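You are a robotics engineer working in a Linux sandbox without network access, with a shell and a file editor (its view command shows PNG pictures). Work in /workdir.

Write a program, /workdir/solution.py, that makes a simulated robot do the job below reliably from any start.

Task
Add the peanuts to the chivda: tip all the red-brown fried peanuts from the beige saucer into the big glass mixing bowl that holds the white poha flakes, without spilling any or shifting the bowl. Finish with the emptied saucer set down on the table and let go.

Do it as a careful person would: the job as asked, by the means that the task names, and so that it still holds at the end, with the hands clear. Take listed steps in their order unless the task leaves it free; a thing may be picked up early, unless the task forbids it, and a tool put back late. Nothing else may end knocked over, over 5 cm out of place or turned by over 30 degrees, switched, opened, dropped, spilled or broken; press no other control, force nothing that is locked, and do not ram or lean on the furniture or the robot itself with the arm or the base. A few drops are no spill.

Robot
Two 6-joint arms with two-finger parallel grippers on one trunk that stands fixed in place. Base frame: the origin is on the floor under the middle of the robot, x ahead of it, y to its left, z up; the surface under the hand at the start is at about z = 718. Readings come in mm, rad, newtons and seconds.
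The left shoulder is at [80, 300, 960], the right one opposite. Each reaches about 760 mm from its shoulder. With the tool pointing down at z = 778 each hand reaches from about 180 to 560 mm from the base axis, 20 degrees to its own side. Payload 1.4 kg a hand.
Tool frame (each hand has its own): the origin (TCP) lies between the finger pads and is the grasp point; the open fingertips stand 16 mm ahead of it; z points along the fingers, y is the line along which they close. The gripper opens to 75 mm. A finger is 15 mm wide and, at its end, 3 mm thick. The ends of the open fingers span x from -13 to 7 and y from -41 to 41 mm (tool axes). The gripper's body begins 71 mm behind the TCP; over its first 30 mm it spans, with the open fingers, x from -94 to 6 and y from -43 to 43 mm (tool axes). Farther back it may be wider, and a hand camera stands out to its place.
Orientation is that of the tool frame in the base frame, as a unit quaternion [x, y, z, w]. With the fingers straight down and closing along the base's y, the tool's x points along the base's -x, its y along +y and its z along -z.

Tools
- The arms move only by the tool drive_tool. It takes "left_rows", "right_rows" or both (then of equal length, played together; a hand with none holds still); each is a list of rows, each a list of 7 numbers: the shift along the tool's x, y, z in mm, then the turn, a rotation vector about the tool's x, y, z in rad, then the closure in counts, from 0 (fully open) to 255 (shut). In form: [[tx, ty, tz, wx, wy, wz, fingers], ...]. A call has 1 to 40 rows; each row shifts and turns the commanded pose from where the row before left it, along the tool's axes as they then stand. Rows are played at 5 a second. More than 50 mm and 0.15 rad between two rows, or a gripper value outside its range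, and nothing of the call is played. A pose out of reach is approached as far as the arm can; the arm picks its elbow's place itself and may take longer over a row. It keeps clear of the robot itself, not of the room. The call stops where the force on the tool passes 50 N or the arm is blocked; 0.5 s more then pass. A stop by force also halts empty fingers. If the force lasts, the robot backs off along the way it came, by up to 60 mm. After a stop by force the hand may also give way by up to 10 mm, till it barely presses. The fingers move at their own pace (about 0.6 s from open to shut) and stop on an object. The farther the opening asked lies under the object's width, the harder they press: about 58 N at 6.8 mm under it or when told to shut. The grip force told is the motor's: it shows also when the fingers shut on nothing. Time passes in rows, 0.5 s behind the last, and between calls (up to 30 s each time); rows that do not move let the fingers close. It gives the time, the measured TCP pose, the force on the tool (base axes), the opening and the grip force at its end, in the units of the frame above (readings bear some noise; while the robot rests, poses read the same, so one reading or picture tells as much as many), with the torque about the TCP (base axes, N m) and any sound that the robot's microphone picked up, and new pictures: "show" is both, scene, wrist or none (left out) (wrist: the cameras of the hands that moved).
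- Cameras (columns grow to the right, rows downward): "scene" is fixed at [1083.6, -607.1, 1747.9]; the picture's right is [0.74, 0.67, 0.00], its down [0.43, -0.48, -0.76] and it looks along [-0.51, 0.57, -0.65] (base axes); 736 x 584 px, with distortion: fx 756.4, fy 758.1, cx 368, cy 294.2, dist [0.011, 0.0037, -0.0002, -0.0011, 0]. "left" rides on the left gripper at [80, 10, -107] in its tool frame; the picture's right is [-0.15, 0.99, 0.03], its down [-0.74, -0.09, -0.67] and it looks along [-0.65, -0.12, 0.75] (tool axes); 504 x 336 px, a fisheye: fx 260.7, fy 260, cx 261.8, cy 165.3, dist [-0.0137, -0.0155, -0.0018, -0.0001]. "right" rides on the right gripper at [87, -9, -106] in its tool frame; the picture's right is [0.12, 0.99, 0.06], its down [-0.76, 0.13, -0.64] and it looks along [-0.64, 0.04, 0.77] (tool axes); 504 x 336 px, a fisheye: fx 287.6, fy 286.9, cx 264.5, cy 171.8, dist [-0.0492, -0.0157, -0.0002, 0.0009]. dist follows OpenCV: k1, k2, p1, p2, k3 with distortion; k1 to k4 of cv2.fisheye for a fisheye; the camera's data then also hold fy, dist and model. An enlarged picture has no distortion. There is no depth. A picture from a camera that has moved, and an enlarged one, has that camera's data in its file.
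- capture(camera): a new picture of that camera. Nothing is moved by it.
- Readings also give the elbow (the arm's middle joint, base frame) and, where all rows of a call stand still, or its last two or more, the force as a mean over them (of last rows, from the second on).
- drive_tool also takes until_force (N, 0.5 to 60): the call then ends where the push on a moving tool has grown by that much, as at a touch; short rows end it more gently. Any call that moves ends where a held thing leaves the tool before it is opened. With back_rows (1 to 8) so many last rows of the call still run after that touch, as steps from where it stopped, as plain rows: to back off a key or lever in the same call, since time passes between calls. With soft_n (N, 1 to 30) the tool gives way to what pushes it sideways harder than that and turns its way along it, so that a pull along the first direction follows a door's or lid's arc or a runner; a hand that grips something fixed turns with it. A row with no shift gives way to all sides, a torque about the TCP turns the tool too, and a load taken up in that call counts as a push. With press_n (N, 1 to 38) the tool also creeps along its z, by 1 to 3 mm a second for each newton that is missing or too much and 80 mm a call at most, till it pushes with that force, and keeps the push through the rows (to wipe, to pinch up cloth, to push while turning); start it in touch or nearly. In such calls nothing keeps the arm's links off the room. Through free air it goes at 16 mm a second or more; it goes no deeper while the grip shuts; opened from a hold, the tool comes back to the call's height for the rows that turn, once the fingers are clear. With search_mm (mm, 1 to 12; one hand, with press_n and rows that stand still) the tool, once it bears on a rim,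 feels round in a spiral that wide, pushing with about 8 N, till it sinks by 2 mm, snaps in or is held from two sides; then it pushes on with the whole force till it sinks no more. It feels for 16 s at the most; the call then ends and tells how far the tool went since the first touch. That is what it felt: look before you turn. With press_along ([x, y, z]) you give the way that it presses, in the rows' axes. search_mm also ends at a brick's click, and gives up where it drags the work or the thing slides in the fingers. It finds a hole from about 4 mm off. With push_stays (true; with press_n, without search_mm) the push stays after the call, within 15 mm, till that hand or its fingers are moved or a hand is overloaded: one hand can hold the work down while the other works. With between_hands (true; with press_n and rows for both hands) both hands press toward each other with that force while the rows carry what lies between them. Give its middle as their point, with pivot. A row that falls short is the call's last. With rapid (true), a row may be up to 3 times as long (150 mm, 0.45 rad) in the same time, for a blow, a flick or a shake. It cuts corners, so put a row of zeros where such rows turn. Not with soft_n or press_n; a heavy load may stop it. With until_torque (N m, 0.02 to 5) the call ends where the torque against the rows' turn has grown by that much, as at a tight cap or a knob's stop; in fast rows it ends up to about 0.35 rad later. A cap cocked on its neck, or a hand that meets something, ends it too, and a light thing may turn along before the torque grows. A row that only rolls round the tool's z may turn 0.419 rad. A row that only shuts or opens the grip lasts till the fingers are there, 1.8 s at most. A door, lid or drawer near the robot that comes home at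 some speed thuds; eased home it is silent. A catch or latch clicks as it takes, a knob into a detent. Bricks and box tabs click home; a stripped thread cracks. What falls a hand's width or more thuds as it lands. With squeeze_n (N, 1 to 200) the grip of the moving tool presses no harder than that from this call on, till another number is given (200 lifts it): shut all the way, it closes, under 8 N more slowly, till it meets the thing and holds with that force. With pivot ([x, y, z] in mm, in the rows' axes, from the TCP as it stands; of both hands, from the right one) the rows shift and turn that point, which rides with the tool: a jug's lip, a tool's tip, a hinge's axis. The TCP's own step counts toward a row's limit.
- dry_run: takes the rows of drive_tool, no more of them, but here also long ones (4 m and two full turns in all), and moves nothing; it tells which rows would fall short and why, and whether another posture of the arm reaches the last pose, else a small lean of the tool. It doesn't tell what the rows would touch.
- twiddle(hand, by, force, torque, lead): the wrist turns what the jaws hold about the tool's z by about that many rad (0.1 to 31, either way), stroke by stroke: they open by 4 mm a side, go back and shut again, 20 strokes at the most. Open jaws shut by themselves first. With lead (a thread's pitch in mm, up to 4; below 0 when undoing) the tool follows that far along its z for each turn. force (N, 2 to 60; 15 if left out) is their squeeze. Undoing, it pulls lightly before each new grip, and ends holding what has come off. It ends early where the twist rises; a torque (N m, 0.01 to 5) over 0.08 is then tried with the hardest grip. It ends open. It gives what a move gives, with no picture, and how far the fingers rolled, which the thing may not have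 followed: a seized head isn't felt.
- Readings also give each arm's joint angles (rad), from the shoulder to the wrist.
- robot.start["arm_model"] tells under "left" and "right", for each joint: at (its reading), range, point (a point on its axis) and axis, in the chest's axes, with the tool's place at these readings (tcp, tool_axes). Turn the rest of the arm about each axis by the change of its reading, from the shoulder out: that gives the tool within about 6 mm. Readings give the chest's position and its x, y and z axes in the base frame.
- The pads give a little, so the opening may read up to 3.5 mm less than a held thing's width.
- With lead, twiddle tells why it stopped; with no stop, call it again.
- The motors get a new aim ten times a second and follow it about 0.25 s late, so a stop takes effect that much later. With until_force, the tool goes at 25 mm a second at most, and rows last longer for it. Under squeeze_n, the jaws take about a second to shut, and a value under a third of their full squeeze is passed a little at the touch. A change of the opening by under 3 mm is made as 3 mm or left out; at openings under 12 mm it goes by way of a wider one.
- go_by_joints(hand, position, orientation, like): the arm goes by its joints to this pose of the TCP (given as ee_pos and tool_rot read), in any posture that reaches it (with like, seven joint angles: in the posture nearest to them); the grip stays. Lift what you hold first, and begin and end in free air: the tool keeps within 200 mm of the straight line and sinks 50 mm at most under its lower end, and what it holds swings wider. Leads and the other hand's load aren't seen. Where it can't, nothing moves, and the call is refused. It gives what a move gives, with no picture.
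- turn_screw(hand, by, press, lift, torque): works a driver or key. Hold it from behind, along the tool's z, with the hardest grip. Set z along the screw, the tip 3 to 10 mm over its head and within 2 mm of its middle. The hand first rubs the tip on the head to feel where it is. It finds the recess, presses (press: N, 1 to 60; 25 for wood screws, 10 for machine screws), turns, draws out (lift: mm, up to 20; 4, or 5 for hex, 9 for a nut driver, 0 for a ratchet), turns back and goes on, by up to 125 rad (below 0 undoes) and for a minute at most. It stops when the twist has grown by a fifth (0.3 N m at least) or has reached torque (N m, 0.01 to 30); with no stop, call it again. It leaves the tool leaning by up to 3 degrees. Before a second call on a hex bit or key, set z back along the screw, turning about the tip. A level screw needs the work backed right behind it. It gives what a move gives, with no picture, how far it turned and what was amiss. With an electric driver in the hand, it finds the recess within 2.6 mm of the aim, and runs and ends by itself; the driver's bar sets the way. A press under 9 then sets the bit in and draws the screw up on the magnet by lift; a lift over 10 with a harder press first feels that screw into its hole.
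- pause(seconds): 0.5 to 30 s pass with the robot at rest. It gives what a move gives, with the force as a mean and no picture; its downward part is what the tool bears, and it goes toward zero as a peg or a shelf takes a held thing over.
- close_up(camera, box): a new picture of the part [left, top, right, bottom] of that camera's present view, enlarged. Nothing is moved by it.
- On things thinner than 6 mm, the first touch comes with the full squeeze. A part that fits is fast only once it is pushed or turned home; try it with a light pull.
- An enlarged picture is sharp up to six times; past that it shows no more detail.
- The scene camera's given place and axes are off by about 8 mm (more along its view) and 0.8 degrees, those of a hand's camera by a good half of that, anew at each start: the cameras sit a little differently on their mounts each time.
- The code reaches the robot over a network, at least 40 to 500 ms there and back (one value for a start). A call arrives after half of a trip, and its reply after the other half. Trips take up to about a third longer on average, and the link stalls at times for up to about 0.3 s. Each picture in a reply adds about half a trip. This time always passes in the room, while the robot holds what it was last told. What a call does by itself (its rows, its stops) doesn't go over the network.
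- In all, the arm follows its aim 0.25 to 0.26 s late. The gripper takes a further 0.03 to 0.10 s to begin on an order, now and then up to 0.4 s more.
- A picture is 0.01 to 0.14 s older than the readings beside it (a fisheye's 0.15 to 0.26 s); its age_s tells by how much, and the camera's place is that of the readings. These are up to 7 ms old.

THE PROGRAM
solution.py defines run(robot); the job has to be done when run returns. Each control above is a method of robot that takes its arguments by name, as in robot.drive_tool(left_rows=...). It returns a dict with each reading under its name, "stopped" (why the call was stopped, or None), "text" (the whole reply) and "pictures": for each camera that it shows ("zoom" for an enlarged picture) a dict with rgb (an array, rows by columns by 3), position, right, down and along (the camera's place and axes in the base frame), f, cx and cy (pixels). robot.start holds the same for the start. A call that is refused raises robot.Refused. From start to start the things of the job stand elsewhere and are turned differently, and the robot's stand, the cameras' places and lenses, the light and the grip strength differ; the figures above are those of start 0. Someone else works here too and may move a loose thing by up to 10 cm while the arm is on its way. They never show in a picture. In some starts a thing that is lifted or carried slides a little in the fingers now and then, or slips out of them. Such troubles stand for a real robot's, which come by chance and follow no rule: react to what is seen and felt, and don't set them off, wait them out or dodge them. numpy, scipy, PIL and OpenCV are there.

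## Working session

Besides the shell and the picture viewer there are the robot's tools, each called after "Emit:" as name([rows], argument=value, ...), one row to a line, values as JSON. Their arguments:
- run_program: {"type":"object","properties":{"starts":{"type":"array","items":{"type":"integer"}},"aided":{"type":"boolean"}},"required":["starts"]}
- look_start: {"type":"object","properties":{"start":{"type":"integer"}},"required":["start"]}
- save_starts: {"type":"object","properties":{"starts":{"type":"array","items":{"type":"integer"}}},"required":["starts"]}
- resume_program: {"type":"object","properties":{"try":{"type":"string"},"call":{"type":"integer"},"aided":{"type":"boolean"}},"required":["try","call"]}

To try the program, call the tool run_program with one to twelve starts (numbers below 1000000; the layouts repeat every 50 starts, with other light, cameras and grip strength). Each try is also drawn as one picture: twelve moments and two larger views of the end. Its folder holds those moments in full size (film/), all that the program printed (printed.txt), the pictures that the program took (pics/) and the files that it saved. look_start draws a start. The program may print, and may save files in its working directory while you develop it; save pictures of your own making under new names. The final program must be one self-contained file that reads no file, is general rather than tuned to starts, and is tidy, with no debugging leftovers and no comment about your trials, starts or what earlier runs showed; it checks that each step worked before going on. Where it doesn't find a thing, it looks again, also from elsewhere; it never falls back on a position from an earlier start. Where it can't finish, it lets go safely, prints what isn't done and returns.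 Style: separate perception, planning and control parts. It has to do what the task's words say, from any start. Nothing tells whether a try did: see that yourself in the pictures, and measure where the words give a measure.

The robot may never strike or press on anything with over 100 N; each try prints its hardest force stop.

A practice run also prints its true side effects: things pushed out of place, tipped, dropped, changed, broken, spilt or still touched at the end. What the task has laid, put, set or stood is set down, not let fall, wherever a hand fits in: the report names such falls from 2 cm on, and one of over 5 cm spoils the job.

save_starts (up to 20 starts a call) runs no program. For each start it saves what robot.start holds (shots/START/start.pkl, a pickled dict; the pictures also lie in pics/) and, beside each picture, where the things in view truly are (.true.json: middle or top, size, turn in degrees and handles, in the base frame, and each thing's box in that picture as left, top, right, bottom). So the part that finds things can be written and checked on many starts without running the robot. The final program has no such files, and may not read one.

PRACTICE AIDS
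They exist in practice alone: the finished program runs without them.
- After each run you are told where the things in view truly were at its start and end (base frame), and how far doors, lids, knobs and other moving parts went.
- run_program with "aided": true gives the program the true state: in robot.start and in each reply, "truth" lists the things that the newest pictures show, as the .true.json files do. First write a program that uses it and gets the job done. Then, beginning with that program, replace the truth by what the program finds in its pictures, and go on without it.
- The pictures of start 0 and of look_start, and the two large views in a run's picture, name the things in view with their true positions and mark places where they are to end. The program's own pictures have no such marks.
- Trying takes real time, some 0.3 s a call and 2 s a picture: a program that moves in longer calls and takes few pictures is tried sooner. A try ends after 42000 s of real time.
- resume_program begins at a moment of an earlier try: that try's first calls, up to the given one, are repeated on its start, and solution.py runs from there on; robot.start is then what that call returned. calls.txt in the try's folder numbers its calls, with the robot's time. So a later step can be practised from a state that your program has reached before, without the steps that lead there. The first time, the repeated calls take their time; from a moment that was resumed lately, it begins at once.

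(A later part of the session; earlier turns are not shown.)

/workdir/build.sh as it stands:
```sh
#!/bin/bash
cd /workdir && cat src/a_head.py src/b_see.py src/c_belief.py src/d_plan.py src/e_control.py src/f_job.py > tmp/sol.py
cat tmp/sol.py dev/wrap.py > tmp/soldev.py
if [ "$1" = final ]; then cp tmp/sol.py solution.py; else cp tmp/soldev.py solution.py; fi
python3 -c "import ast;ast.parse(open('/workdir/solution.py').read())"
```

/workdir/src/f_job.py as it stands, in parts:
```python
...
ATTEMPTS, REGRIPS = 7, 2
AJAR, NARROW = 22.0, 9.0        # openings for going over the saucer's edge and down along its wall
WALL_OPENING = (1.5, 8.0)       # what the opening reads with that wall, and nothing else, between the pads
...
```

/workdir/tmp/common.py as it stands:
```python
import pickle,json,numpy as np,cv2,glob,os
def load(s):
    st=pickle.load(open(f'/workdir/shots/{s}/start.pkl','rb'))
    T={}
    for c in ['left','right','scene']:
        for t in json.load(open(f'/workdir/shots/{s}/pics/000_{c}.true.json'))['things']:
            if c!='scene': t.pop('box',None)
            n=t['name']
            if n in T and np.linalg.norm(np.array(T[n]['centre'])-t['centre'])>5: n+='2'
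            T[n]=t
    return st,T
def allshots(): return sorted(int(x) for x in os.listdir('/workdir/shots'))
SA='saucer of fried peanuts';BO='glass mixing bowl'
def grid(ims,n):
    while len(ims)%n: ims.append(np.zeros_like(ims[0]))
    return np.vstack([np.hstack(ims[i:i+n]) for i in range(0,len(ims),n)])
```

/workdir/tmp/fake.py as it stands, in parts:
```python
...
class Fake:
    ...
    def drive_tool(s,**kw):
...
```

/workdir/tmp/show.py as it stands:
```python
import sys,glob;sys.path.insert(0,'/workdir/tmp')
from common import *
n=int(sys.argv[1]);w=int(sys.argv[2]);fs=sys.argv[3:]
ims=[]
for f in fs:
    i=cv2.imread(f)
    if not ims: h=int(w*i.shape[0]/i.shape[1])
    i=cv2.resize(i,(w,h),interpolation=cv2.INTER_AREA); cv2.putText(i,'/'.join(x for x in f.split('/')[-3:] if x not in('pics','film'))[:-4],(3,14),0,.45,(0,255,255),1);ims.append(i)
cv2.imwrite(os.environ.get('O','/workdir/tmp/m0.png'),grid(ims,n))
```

View /workdir/tmp/m0.png

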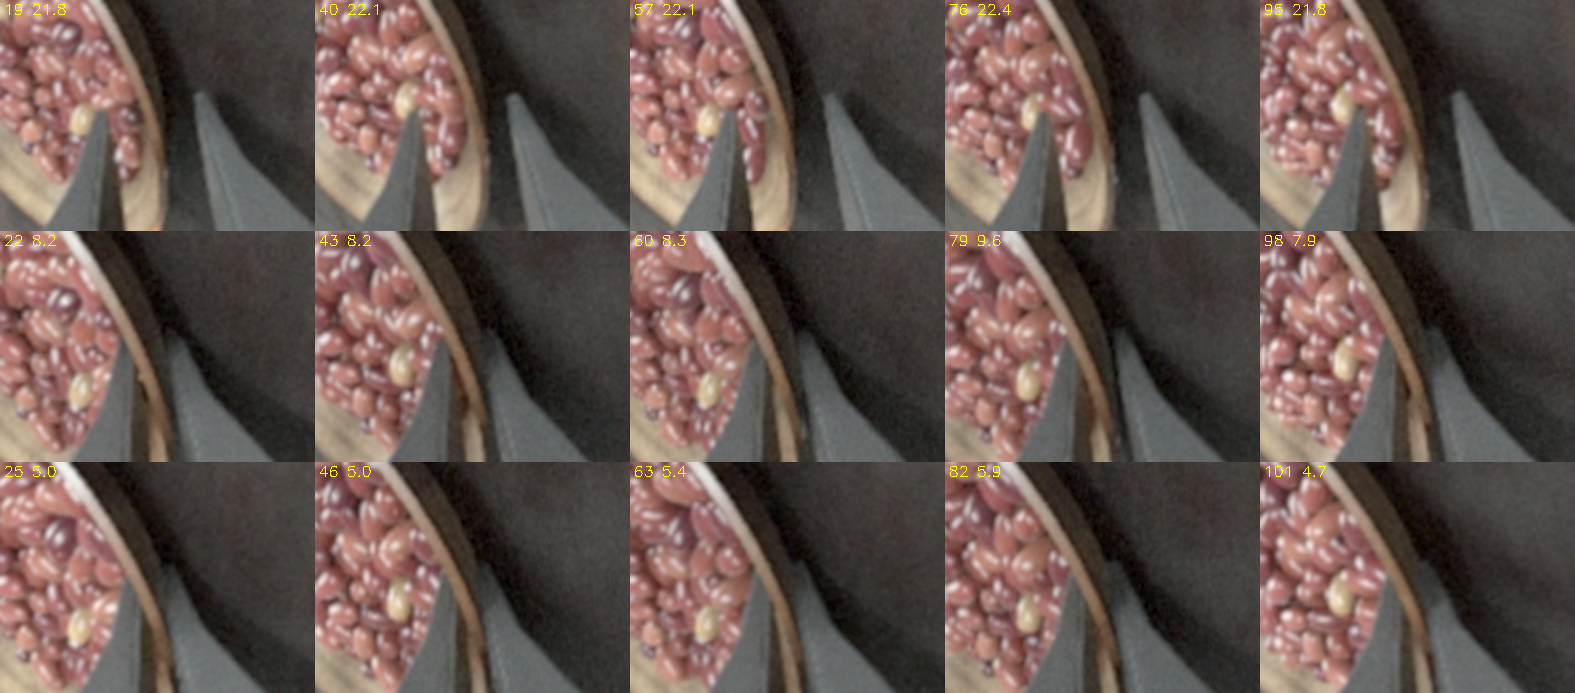

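```bash
cd /workdir && ls dev; cat dev/e4.py; cat dev/e3.py | head -40; python3 tmp/show.py 3 520 runs/019_start0/pics/011_*.png runs/019_start15/pics/011_*.png runs/029_start26/pics/011_left.png; ls runs/019_start0/pics/*.png | head -12
```

```text
base.py
cam.py
det.py
e1.py
e2.py
e3.py
e4.py
griptest.py
wrap.py
def run(robot):
    h=Hand(robot,'left');h.grip=255
    ct=np.array([-5,51.5,53.]);nt=unit([-.02,.688,-.725])
    def zoom(): robot.close_up(camera='left',box=[190,10,430,250])
    n=h.R@nt;ax=unit(np.cross(UP,n));lip=h.p+h.R@ct+74*np.cross(ax,n)
    for k in range(8):
        Q=rv(UP*np.radians(6))@rv(ax*np.radians(4.5));ax=Q@ax
        h.path([(lip+Q@(h.cp-lip)+6*UP,Q@h.cR)],turn=.03,hold=4);h.say();lip=lip+6*UP;zoom()
def run(robot):
    T={t['name']:t for t in robot.start['truth']}
    S=T['saucer of fried peanuts'];c=np.array(S['centre']);c[2]=S['foot_top_z'][1]-1
    B=T['glass mixing bowl'];b=np.array(B['centre']);b[2]=B['foot_top_z'][1]
    name,other=('left','right') if b[1]>50 else ('right','left')
    h=Hand(robot,name);o=Hand(robot,other);ch=Chain(name,robot.start);co=Chain(other,robot.start)
    LOG.append(dict(r=robot.start,hand=name))
    def go(h,ch,q,**k):
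        q0=ch.solve((h.cp,h.cR));n=int(max(abs(q-q0).max()/.08,norm(ch.pose(q)[0]-h.cp)/35))+2
        h.path([ch.pose(q0+(q-q0)*t) for t in np.linspace(0,1,n)[1:]],step=49,turn=.149,hold=1,**k)
    for a,k in((o,co),(h,ch)):
        a.path([(a.cp+[0,0,70],a.cR)])
    go(o,co,np.array([co.outward*.9,-.1,1.5,1.2,0,0]))
    v=View(robot.start['pictures'][name]);p0=np.array(robot.start[name+'_ee_pos']);R0=Rot.from_quat(robot.start[name+'_tool_rot']).as_matrix()
    cp=(v.position-p0)@R0;look=unit((v.rot[:,2]-.25*v.rot[:,1])@R0)
    rng=np.random.default_rng(0);k=0
    while k<22:
        tg=c if k<12 else b
        az=bearing(tg-ch.base)
        R=about(2,az+rng.uniform(-.3,.3))@about(1,rng.uniform(1.8,3.3))@about(0,rng.uniform(-.8,.8))@about(2,rng.uniform(-1.8,1.8))
        P=tg-R@(cp+look*rng.uniform(240,400))
        q=ch.solve((P,R));cam=P+R@cp
        if ch.margin(q)<.1 or (R@look)[2]>-.35: continue
        q0=ch.solve((h.cp,h.cR));Q=q0+(q-q0)*np.linspace(0,1,20)[3:,None]
        pts=placed(ch.pose(Q),np.array([[0,0,16],cp,[-90,0,-80]])).reshape(-1,3)
        if pts[:,2].min()<c[2]+50 or np.any((norm((pts-b)[:,:2])<260)&(pts[:,2]<b[2]+70)) or pts[:,0].min()<200 or pts[:,0].max()>b[0]-20: continue
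        go(h,ch,q,show='wrist');k+=1
    dump()
runs/019_start0/pics/000_left.png
runs/019_start0/pics/000_right.png
runs/019_start0/pics/000_scene.png
runs/019_start0/pics/001_scene.png
runs/019_start0/pics/004_scene.png
runs/019_start0/pics/006_left.png
runs/019_start0/pics/009_left.png
runs/019_start0/pics/014_left.png
runs/019_start0/pics/017_left.png
runs/019_start0/pics/019_left.png
runs/019_start0/pics/025_left.png
runs/019_start0/pics/029_left.png[ WARN:0@0.005] global loadsave.cpp:275 findDecoder imread_('runs/019_start0/pics/011_*.png'): can't open/read file: check file path/integrity
Traceback (most recent call last):
  File "/workdir/tmp/show.py", line 7, in <module>
    if not ims: h=int(w*i.shape[0]/i.shape[1])
                        ^^^^^^^
AttributeError: 'NoneType' object has no attribute 'shape'
```

View /workdir/tmp/m0.png

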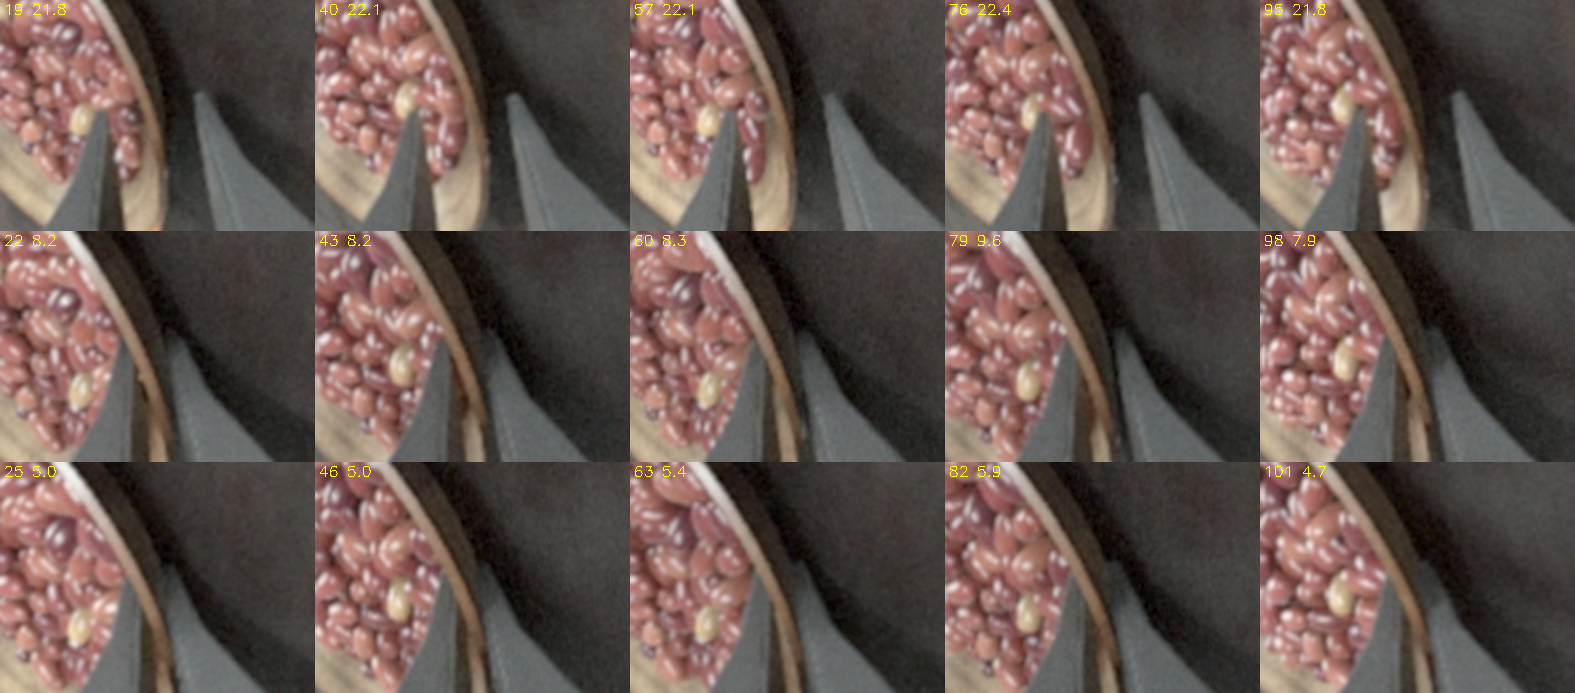

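```bash
cd /workdir && python3 tmp/show.py 3 500 runs/019_start0/pics/009_left.png runs/019_start0/pics/019_left.png runs/019_start0/pics/025_left.png runs/029_start26/pics/011_left.png runs/029_start26/pics/026_left.png runs/029_start26/pics/029_left.png
```

```text
(no output)
```

View /workdir/tmp/m0.png

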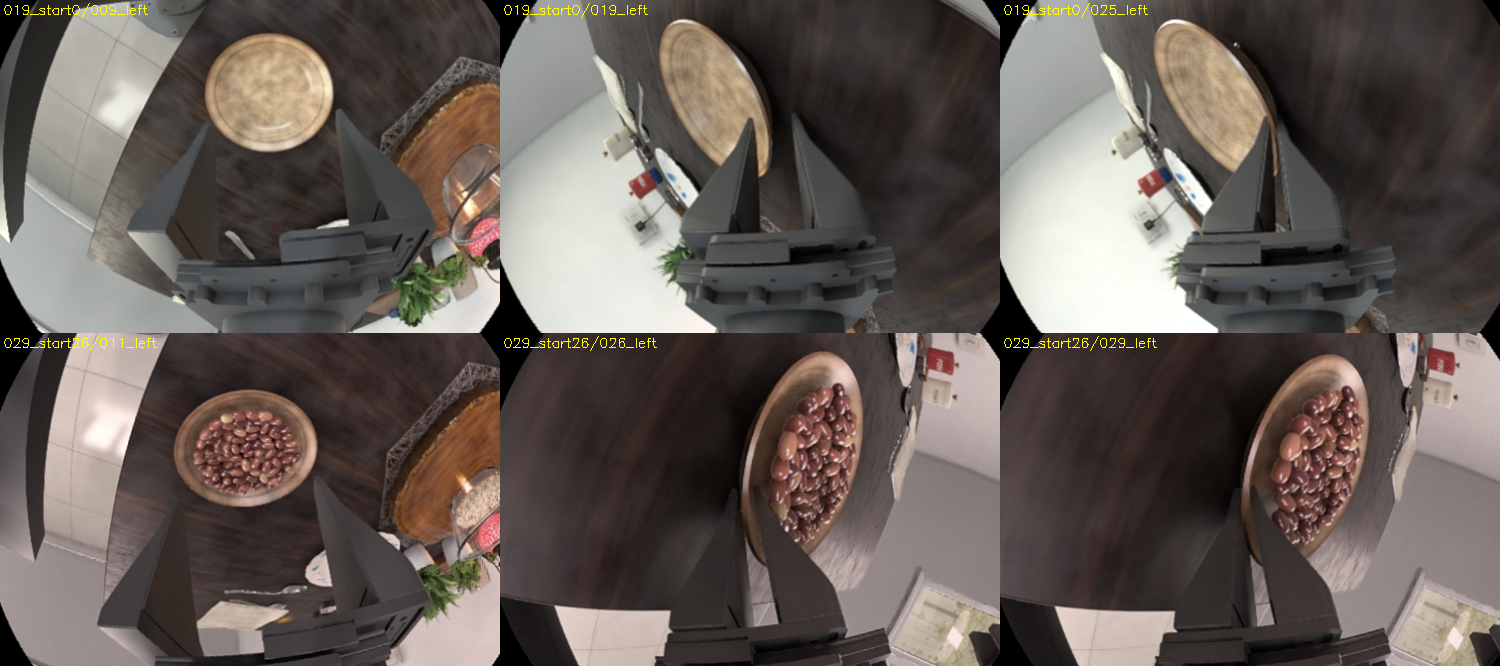

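```bash
cd /workdir && cat > solution.py <<'E'
import numpy as np
def run(robot):
    c=255*(1-9/75)
    def z(): robot.close_up(camera='left',box=[215,100,335,210])
    def go(d,n=5,cl=c,**k):
        r=robot.drive_tool(left_rows=[[*(np.array(d)/n),0,0,0,cl]]*n+[[0]*6+[cl]],**k);print(r['left_ee_pos'],r['left_opening']);z()
    z()
    for i in range(4): go([0,-2.5,0])
    go([0,0,0],cl=255)
E
```

```text
(no output)
```

Emit:
resume_program(try="029_start26", call=20)

```text
start 26: the program ran to its end; ended at 46 s after 11 calls; force stops 0; side effects: peanut plate is still touched; picture: runs/032_start26/film.png
truly, at the start (base frame, mm): saucer of fried peanuts middle [391.0, -52.0, 828.0], turned 135.0 degrees; glass mixing bowl middle [757.0, 130.0, 884.0], turned -22.0 degrees; saucer of chana dal middle [563.0, 430.0, 825.0], turned -109.0 degrees; spoon middle [641.0, -329.0, 823.0], turned 41.0 degrees; teaspoon middle [681.0, -405.0, 821.0], turned 13.0 degrees; steel snack bowl middle [556.0, 603.0, 835.0], turned -121.0 degrees; flowered plate middle [711.0, -141.0, 825.0], turned -56.0 degrees; round wooden board middle [727.0, 146.0, 827.0], turned -84.0 degrees; openwork place mat middle [749.0, 152.0, 814.0], turned -84.0 degrees; steel snack bowl middle [676.0, 571.0, 835.0], turned -64.0 degrees; napkin middle [710.0, -535.0, 815.0], its own corners [[594.0, -442.0, 814.0], [595.0, -449.0, 815.0], [602.0, -446.0, 816.0], [605.0, -443.0, 817.0]], 26% lying open; kitchen scale tare button middle [499.0, 705.0, 833.0], slid to -0.0 (shut 0.0, open 2.0); artificial fir tree middle [834.0, 324.0, 899.0], turned -84.0 degrees
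truly, at the end (base frame, mm): saucer of fried peanuts middle [390.0, -52.0, 830.0], turned 133.0 degrees; glass mixing bowl middle [757.0, 130.0, 884.0], turned -22.0 degrees; flowered plate middle [711.0, -141.0, 825.0], turned -56.0 degrees; round wooden board middle [727.0, 146.0, 827.0], turned -84.0 degrees; spoon middle [641.0, -329.0, 823.0], turned 41.0 degrees; openwork place mat middle [749.0, 152.0, 814.0], turned -84.0 degrees
truly, parts that move: kitchen scale tare button slides from 0 (shut) to 2 (open) mm: -0 at the start, -0 to -0 on the way, -0 at the end
[335.4, -21.7, 843.6] 8.6
[335.1, -22.6, 843.4] 8.6
[335.0, -23.0, 842.7] 8.6
[334.8, -23.2, 841.8] 8.6
[333.5, -21.5, 840.3] 5.8
```

```bash
cd /workdir && python3 tmp/show.py 3 480 runs/032_start26/pics/*zoom.png
```

```text
(no output)
```

View /workdir/tmp/m0.png

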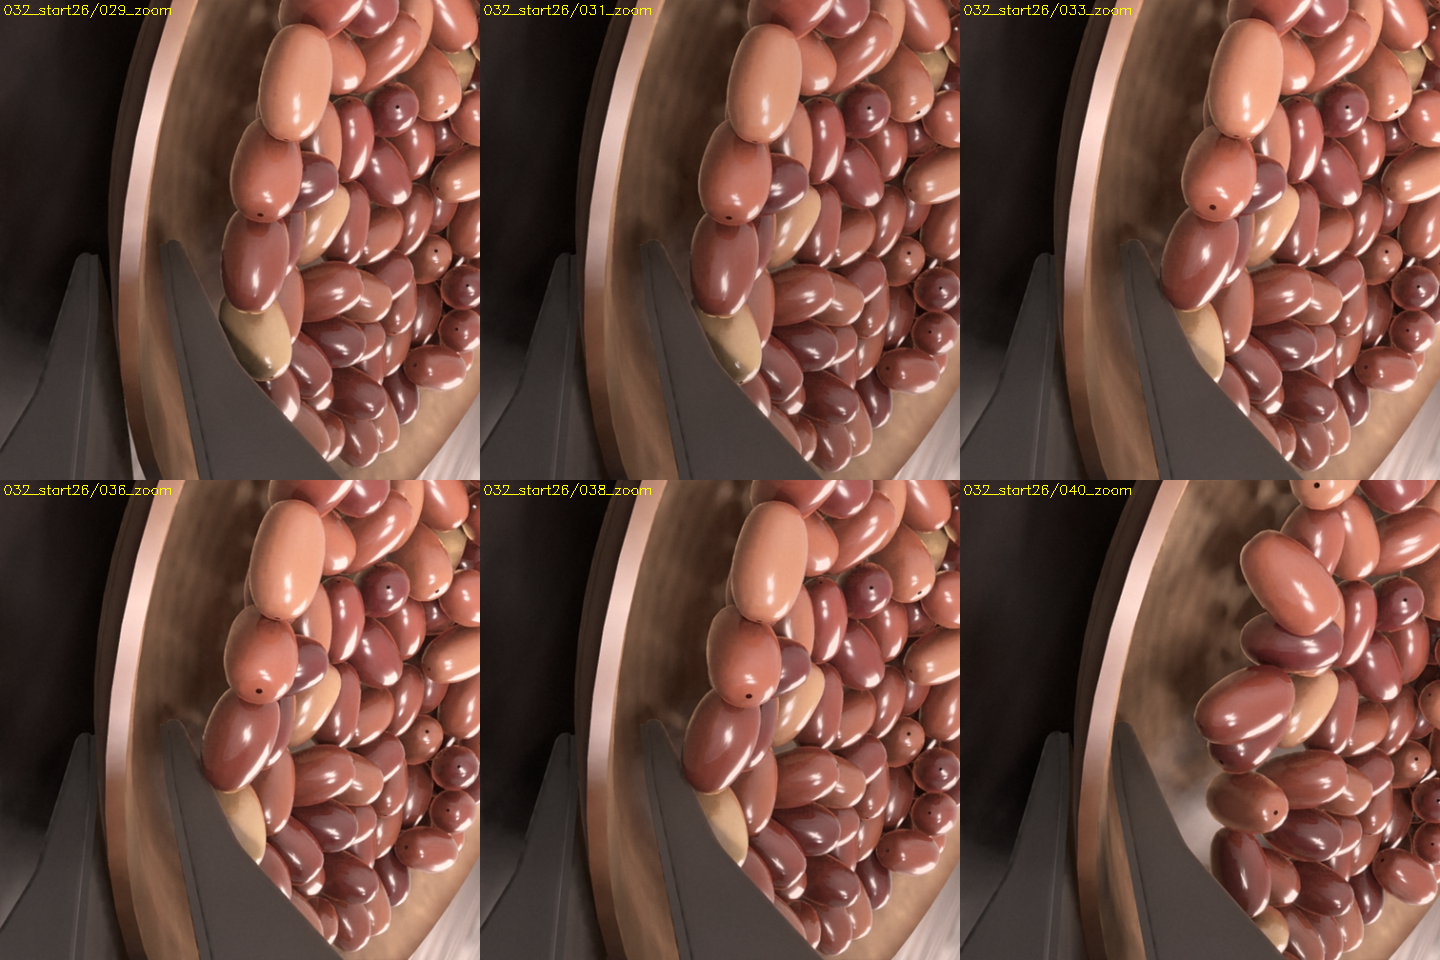

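```bash
cd /workdir && cat > solution.py <<'E'
import numpy as np
def run(robot):
    c=255*(1-9/75)
    def z(): robot.close_up(camera='left',box=[215,100,335,210])
    def go(d,n=5,cl=c,**k):
        r=robot.drive_tool(left_rows=[[*(np.array(d)/n),0,0,0,cl]]*n+[[0]*6+[cl]],**k);print(r['left_ee_pos'],r['left_opening']);z()
    go([0,0,8])
    for i in range(6): go([0,0,3.5])
    go([0,0,0],cl=255)
E
sed -n 17,24p runs/029_start26/printed.txt | cut -c1-200
```

```text
[ 12  26.5] move l err [ 2.6 -1.6  2.6] dq [ 0.4  0.1 -0.7  0.3  0.3  0. ] q [-65.   3. 133.   2. -21.  65.] W 2.40 f [0.0, -1.1, 1.9] op 22.2
[ 13  26.5] sees saucer left True [387.3 -51.  839.7] r 73.8 [-3.7  1.  -3.3] (0.91 1.00 d0 s1.2) (0.91 1.00 d60 s0.6)
[ 14  30.2] move l err [ 0.4 -0.5  0.4] dq [ 0.1 -0.  -0.1  0.1  0.1  0.3] q [-65.  12. 137. -11. -21.  66.] W 2.40 f [-0.5, 0.4, 2.1] op 22.2
[ 15  30.2] sees saucer left True [387.3 -51.2 839.2] r 73.8 [-3.7  0.8 -3.8] (0.88 1.00 d0 s0.5) (0.88 1.00 d60 s0.3)
[ 16  32.4] move l err [-0.4  0.2  0.4] dq [-0.2 -0.  -0.5  1.1 -0.3 -0.1] q [-64.  16. 135. -14. -21.  66.] W 2.40 f [-2.9, 2.4, 1.1] op 22.2
[ 17  32.4] sees saucer left True [387.3 -51.2 839.3] r 73.8 [-3.7  0.8 -3.7] (0.87 1.00 d0 s0.1) (0.87 1.00 d60 s0.0)
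[ 18  34.1] grip 9.0 8.6 0.1
[ 19  36.3] move l err [-0.5  0.3  1.2] dq [-0.  -0.3  0.3 -0.1  0.   0.4] q [-62.  21. 134. -18. -20.  68.] W 2.40 f [-2.4, 2.4, 1.3] op 8.6
```

Emit:
resume_program(try="029_start26", call=18)

```text
start 26: the program ran to its end; ended at 49 s after 16 calls; force stops 0; side effects: peanut plate is still touched; picture: runs/033_start26/film.png
truly, at the start (base frame, mm): saucer of fried peanuts middle [391.0, -52.0, 828.0], turned 135.0 degrees; glass mixing bowl middle [757.0, 130.0, 884.0], turned -22.0 degrees; saucer of chana dal middle [563.0, 430.0, 825.0], turned -109.0 degrees; spoon middle [641.0, -329.0, 823.0], turned 41.0 degrees; teaspoon middle [681.0, -405.0, 821.0], turned 13.0 degrees; steel snack bowl middle [556.0, 603.0, 835.0], turned -121.0 degrees; flowered plate middle [711.0, -141.0, 825.0], turned -56.0 degrees; round wooden board middle [727.0, 146.0, 827.0], turned -84.0 degrees; openwork place mat middle [749.0, 152.0, 814.0], turned -84.0 degrees; steel snack bowl middle [676.0, 571.0, 835.0], turned -64.0 degrees; napkin middle [710.0, -535.0, 815.0], its own corners [[594.0, -442.0, 814.0], [595.0, -449.0, 815.0], [602.0, -446.0, 816.0], [605.0, -443.0, 817.0]], 26% lying open; kitchen scale tare button middle [499.0, 705.0, 833.0], slid to -0.0 (shut 0.0, open 2.0); artificial fir tree middle [834.0, 324.0, 899.0], turned -84.0 degrees
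truly, at the end (base frame, mm): saucer of fried peanuts middle [394.0, -58.0, 830.0], turned 132.0 degrees; glass mixing bowl middle [757.0, 130.0, 884.0], turned -22.0 degrees; flowered plate middle [711.0, -141.0, 825.0], turned -56.0 degrees; round wooden board middle [727.0, 146.0, 827.0], turned -84.0 degrees; spoon middle [641.0, -329.0, 823.0], turned 41.0 degrees; openwork place mat middle [749.0, 152.0, 814.0], turned -84.0 degrees
truly, parts that move: kitchen scale tare button slides from 0 (shut) to 2 (open) mm: -0 at the start, -0 to -0 on the way, -0 at the end
[326.5, -15.1, 850.3] 8.6
[329.4, -16.5, 848.4] 8.6
[331.9, -17.7, 846.2] 8.6
[334.9, -19.7, 844.0] 8.6
[336.3, -21.6, 842.4] 8.6
[339.3, -24.5, 840.8] 8.6
[341.9, -26.4, 839.2] 8.6
[341.7, -27.4, 837.9] 5.9
```

```bash
cd /workdir && python3 tmp/show.py 4 390 runs/033_start26/pics/*zoom.png
```

```text
(no output)
```

View /workdir/tmp/m0.png

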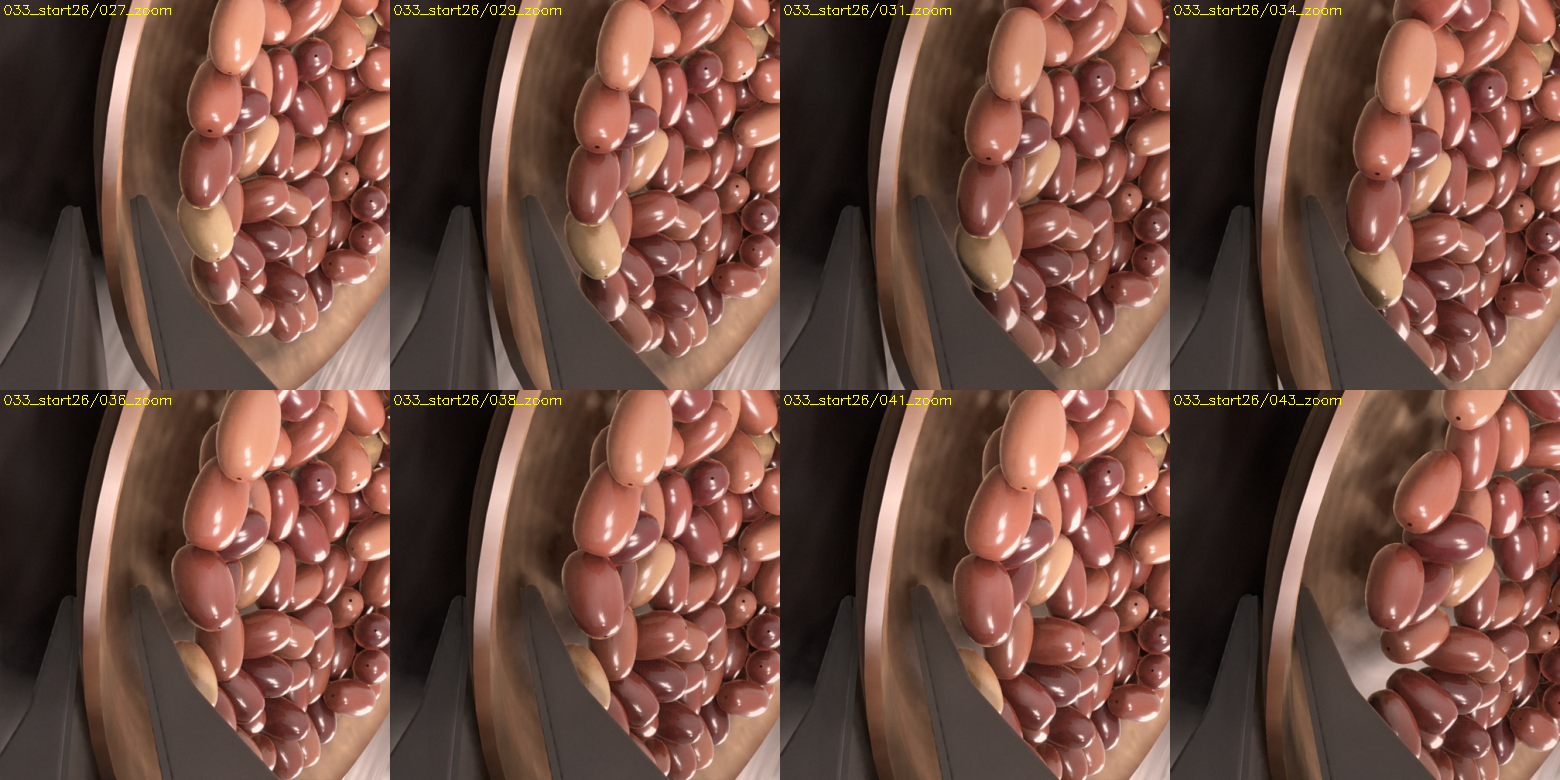

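```bash
cd /workdir && cat tmp/br.sh; for s in 13 18 20; do echo == $s; grep -E 'hold|Setback|== (line|level|put|let)' runs/020_start$s/printed.txt | sed -e 's/zero.*//' -e 's/ err.*//' | cut -c1-120; done
```

```text
#!/bin/bash
# brief view: grip phase and holds
for r in "$@"; do echo "--- $r"; awk '/grip 9|grip 10|grip 8/,0' /workdir/runs/$r/printed.txt | awk 'NR<=4 || /hold|Setb|area|Trace|Error/' | sed -E 's/ dq .* W/ W/; s/  +/ /g; s/\[ /[/g' | cut -c1-170; done
== 13
[ 20  34.2] hold bite [-1.8  3.5] cx -2.6 rot [-0.4  1.9 -1.7] 0.54/0.24 op 4.9 tilt 2.3 true 3
[ 23  39.2] hold bite [-3.   3.5] cx -1.3 rot [-0.5  1.5 -1.4] 0.56/0.51 op 4.9 tilt 0.6 true 1
Setback: the left arm was stopped: stopped in row 14 (left hand): the held thing left the tool; the commanded pose is no
[ 24  42.7] == let_go left -1 
[ 47  83.1] hold bite [-2.6  4. ] cx -3.4 rot [ 0.5  1.6 -1.5] 0.50/0.24 op 4.9 tilt 2.7 true 2
[ 50  88.2] hold bite [-3.   4.8] cx -3.5 rot [ 0.3  1.3 -1.2] 0.50/0.40 op 4.9 tilt 1.0 true 2
[ 52  92.2] hold bite [-3.   4.8] cx -3.5 rot [ 0.3  1.3 -1.2] 0.50/0.45 op 4.9 tilt 0.5 true 2
[ 52  92.2] == line_up left -1 
Setback: the left arm was stopped: stopped in row 9 (left hand): the held thing left the tool; the commanded pose is now
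[ 53  95.2] == let_go left -1 
[ 77 136.7] hold bite [-3.7  2.2] cx -3.1 rot [-0.6  1.6 -1.5] 0.48/0.26 op 4.9 tilt 1.7 true 2
[ 80 141.9] hold bite [-3.7  2.2] cx -3.1 rot [-0.6  1.6 -1.5] 0.49/0.44 op 4.9 tilt 0.3 true 1
Setback: the left arm was stopped: stopped in row 11 (left hand): the held thing left the tool; the commanded pose is no
[ 81 144.7] == let_go left -1 
[107 188.7] hold bite [-7.4 -0.7] cx -4.5 rot [-0.7  0.9 -0.8] 0.53/0.25 op 4.2 tilt 1.4 true 2
[110 194.1] hold bite [-7.4 -0.7] cx -4.5 rot [-0.7  0.9 -0.8] 0.56/0.52 op 4.2 tilt 0.1 true 1
[112 197.8] hold bite [-7.4 -0.7] cx -4.5 rot [-0.7  0.9 -0.8] 0.51/0.48 op 4.2 tilt 0.1 true 1
[112 197.8] == line_up left -1 
[114 205.3] hold bite [-8.  -1.3] cx -5.3 rot [-0.4  2.1 -2. ] 0.39/0.34 op 4.2 tilt 1.2 true 1
[116 208.6] hold bite [-11.9  -1.5] cx -3.6 rot [-0.1 -0.5  0.5] 0.45/0.33 op 4.2 tilt 22.7 true 20
[119 211.6] hold bite [-11.9  -1.5] cx -3.6 rot [-0.1 -0.5  0.5] 0.46/0.41 op 4.2 tilt 39.8 true 37
[121 213.3] hold bite [-11.9  -1.5] cx -3.6 rot [-0.1 -0.5  0.5] 0.47/0.43 op 4.2 tilt 39.9 true 37
[123 218.3] hold bite [-11.9  -1.5] cx -3.6 rot [-0.1 -0.5  0.5] 0.41/0.37 op 4.2 tilt 59.6 true 57
[125 222.5] hold bite [-11.9  -1.5] cx -3.6 rot [-0.1 -0.5  0.5] 0.47/0.43 op 4.2 tilt 74.9 true 72
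[127 226.7] hold bite [-10.   -1.5] cx -4.3 rot [-0.5  0.8 -0.7] 0.54/0.47 op 4.2 tilt 88.5 true 86
[129 231.6] hold bite [-9.5 -1.2] cx -4.5 rot [ 0.4  0.7 -0.7] 0.57/0.48 op 4.2 tilt 104.6 true 103
[132 238.3] hold bite [-10.4  -1.6] cx -3.0 rot [ 0.   0.8 -0.8] 0.59/0.51 op 4.2 tilt 120.9 true 119
[132 238.3] == put_back left -1 
[132 238.3] == level left -1 
[135 250.8] hold bite [-10.8  -1.6] cx -2.7 rot [-0.7  0.7 -0.7] 0.56/0.43 op 4.2 tilt 0.9 true 2
[137 258.6] hold bite [-10.8  -1.6] cx -2.7 rot [-0.7  0.7 -0.7] 0.65/0.62 op 4.2 tilt 0.1 true 2
[139 263.8] == let_go left -1 
== 18
[ 24  41.8] hold bite [0.5 1.4] cx -5.6 rot [ 0.2  2.2 -2.1] 0.63/0.35 op 4.4 tilt 2.5 true 2
[ 27  47.3] hold bite [0.5 1.4] cx -5.6 rot [ 0.2  2.2 -2.1] 0.65/0.61 op 4.4 tilt 0.4 true 0
[ 29  51.2] hold bite [0.4 1.4] cx -5.6 rot [-0.6  2.3 -2.1] 0.63/0.56 op 4.4 tilt 1.5 true 1
[ 29  51.2] == line_up left -1 
[ 31  59.0] hold bite [-6.   0.6] cx -2.7 rot [-1.5  4.3 -3.9] 0.52/0.28 op 3.8 tilt 2.4 true 2
[ 33  62.4] hold bite [-8.4  0.5] cx -1.6 rot [-0.3  3.4 -3.2] 0.58/0.51 op 3.8 tilt 20.8 true 20
[ 35  65.5] hold bite [-9.4  0.6] cx -1.4 rot [-0.5  3.4 -3.2] 0.60/0.55 op 3.8 tilt 39.7 true 39
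[ 37  67.4] hold bite [-9.4  0.6] cx -1.4 rot [-0.5  3.4 -3.2] 0.59/0.57 op 3.8 tilt 39.8 true 39
[ 39  71.7] hold bite [-9.4  0.6] cx -1.4 rot [-0.5  3.4 -3.2] 0.59/0.57 op 3.8 tilt 59.7 true 59
[ 41  75.8] hold bite [-9.4  0.6] cx -1.4 rot [-0.5  3.4 -3.2] 0.54/0.50 op 3.8 tilt 75.0 true 74
[ 43  80.9] hold bite [-9.4  0.6] cx -1.4 rot [-0.5  3.4 -3.2] 0.57/0.55 op 3.8 tilt 90.0 true 89
[ 45  85.2] hold bite [-9.4  0.6] cx -1.4 rot [-0.5  3.4 -3.2] 0.66/0.62 op 3.8 tilt 104.8 true 104
[ 48  91.2] hold bite [-11.1   0.7] cx -1.1 rot [ 0.5  3.6 -3.4] 0.67/0.61 op 3.8 tilt 119.5 true 119
[ 48  91.2] == put_back left -1 
[ 48  91.2] == level left -1 
[ 51 103.2] hold bite [-13.4   0.9] cx -1.1 rot [ 0.3  3.5 -3.3] 0.55/0.48 op 3.8 tilt 0.5 true 2
Setback: the left arm was stopped: stopped in row 16 (left hand): the held thing left the tool; the commanded pose is no
[ 52 107.6] == let_go left -1 
== 20
[ 22  38.5] hold bite [-4.5 -1.7] cx -2.9 rot [-0.3  0.1 -0.1] 0.54/0.34 op 5.0 tilt 1.9 true 3
[ 25  43.9] hold bite [-11.   -1.6] cx -3.3 rot [ 1.   0.6 -0.6] 0.54/0.46 op 5.0 tilt 0.9 true 4
[ 27  48.0] hold bite [-16.2  -1. ] cx -4.4 rot [ 2.4  0.3 -0.3] 0.50/0.44 op 5.0 tilt 1.5 true 3
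[ 27  48.0] == put_back left -1 
[ 27  48.0] == level left -1 
[ 29  50.4] hold bite [-14.9  -0.8] cx -3.9 rot [ 2.   0.2 -0.2] 0.55/0.50 op 5.0 tilt 0.6 true 4
[ 31  56.0] == let_go left -1 
Setback: the saucer slid by 8 mm in the fingers
[ 54  96.4] hold bite [11.3 -1.3] cx -2.1 rot [-1.  -3.7  3.5] 0.50/0.31 op 4.3 tilt 5.9 true 3
[ 57 101.5] hold bite [ 6.8 -1.4] cx -1.8 rot [-1.3 -1.9  1.7] 0.45/0.37 op 3.6 tilt 2.0 true 9
[ 59 105.4] hold bite [ 4.1 -2.1] cx -1.8 rot [ 3.5 -4.5  4.3] 0.45/0.35 op 3.6 tilt 5.4 true 7
[ 59 105.4] == line_up left -1 
[ 61 111.8] hold bite [ 0.2 -1.5] cx -1.3 rot [-0.   3.7 -3.1] 0.36/0.25 op 3.6 tilt 11.3 true 11
[ 61 111.8] == put_back left -1 
[ 61 111.8] == level left -1 
[ 63 118.8] hold bite [-3.4 -1.4] cx -4.0 rot [-0.4 -0.9  1.2] 0.50/0.19 op 3.6 tilt 6.4 true 1
[ 65 124.1] == let_go left -1 
Setback: the saucer slid by 7 mm in the fingers
[ 92 169.0] hold bite [-2.8  1.3] cx -2.6 rot [ 1.7  0.2 -0.2] 0.51/0.28 op 5.0 tilt 3.4 true 3
[ 95 174.3] hold bite [-2.1  1.3] cx -3.9 rot [ 2.8 -3.8  3.4] 0.50/0.40 op 5.0 tilt 5.9 true 3
[ 97 178.2] hold bite [-6.5  2. ] cx -3.3 rot [ 2.8  0.6 -0.5] 0.48/0.36 op 5.0 tilt 5.3 true 8
[ 97 178.2] == line_up left -1 
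[ 99 184.8] hold bite [-7.6  1.9] cx -6.2 rot [ 0.9  0.5 -0.4] 0.38/0.32 op 5.0 tilt 1.5 true 5
[101 187.9] hold bite [-1.4  1.2] cx -2.5 rot [ 1.6 -1.3  1.3] 0.46/0.30 op 5.0 tilt 22.0 true 18
[103 191.0] hold bite [-8.2  1.6] cx -5.0 rot [ 1.4  0.5 -0.4] 0.45/0.27 op 5.0 tilt 37.4 true 36
[105 192.9] hold bite [-8.2  1.6] cx -5.0 rot [ 1.4  0.5 -0.4] 0.49/0.46 op 5.0 tilt 39.9 true 38
[107 197.4] hold bite [-5.1  1.7] cx -3.1 rot [ 0.1  1.9 -1.6] 0.50/0.32 op 4.6 tilt 58.1 true 58
[109 201.6] hold bite [-5.1  1.7] cx -3.1 rot [ 0.1  1.9 -1.6] 0.55/0.50 op 5.0 tilt 74.7 true 74
[111 206.2] hold bite [-7.9  2.2] cx -1.0 rot [ 1.   3.8 -3.4] 0.62/0.35 op 4.6 tilt 86.8 true 87
[113 211.2] hold bite [-7.9  2.2] cx -1.0 rot [ 1.   3.8 -3.4] 0.66/0.64 op 4.6 tilt 105.1 true 105
[116 217.4] hold bite [-7.9  2.2] cx -1.0 rot [ 1.   3.8 -3.4] 0.63/0.62 op 4.6 tilt 120.0 true 120
[116 217.4] == put_back left -1 
[116 217.4] == level left -1 
[119 229.6] hold bite [-7.6  2.3] cx -0.2 rot [ 0.2  6.3 -5.7] 0.53/0.33 op 3.6 tilt 2.9 true 4
[121 236.6] hold bite [-10.1   2. ] cx 3.0 rot [-0.4  6.2 -5.5] 0.71/0.38 op 3.6 tilt 0.6 true 1
[123 241.9] == let_go left -1 
```

```bash
cd /workdir && ls runs | tail -3 && sed -i 's/^AJAR, NARROW = 22.0, 9.0 /AJAR, NARROW = 22.0, 11.0/' src/f_job.py && grep -n "NARROW =" src/f_job.py && ./build.sh && cat tmp/sm.py
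```

```text
031_start26
032_start26
033_start26
6:AJAR, NARROW = 22.0, 11.0       # openings for going over the saucer's edge and down along its wall
# one-line summaries of runs
import sys,re,glob
for d in sys.argv[1:]:
  for f in sorted(glob.glob(f'/workdir/runs/{d}*/printed.txt')):
    t=open(f).read();L=t.split('\n');num=lambda s:[float(x) for x in s.split()]
    H=[l for l in L if '] hold ' in l]
    print('*',f.split('/')[-2],*re.findall(r'== approach (\w+ -?1)',t),t.split()[-1],'s',[l[:110] for l in L if re.search('Setback|Error|Not done',l)] or '','' if 'Done' in t else 'NOT DONE','area',[x[:5] for x in re.findall(r'peanut area (\S+)',t)])
    if not H: continue
    k=L.index(H[0]);m=[l for l in L[:k] if ' move ' in l][-1]
    print('   in',re.search(r'err (\[.*?\])',m)[1],'rot',re.search(r'rot (\[.*?\])',H[0])[1],re.search(r'tilt \S+',H[0])[0],'| bite',*['%.0f'%num(re.search(r'bite \[(.*?)\]',l)[1])[0] for l in H],'| cx',*['%.0f'%float(re.search(r'cx (\S+)',l)[1]) for l in H if 'cx' in l],'| op',*dict.fromkeys(re.search(r'op (\S+)',l)[1] for l in H))
    P=[(num(m[1]),float(m[2]),float(m[3]),float(re.search(r'tilt (\S+)',l)[1])) for l in H for m in [re.search(r'lip \[(.*?)\] gap (\S+) hand (\S+)',l)] if m]
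    if P: print('   lip',*['(%.0f %.0f %.0f)'%tuple(p[0]) for p in P if p[3]>50][::2],'gap',min(p[1] for p in P),'hand',min(p[2] for p in P),'bowl',''.join(c[0].upper() if o=='True' else c[0] for c,o in re.findall(r'sees bowl (\w+) (\w+)',t)))
```

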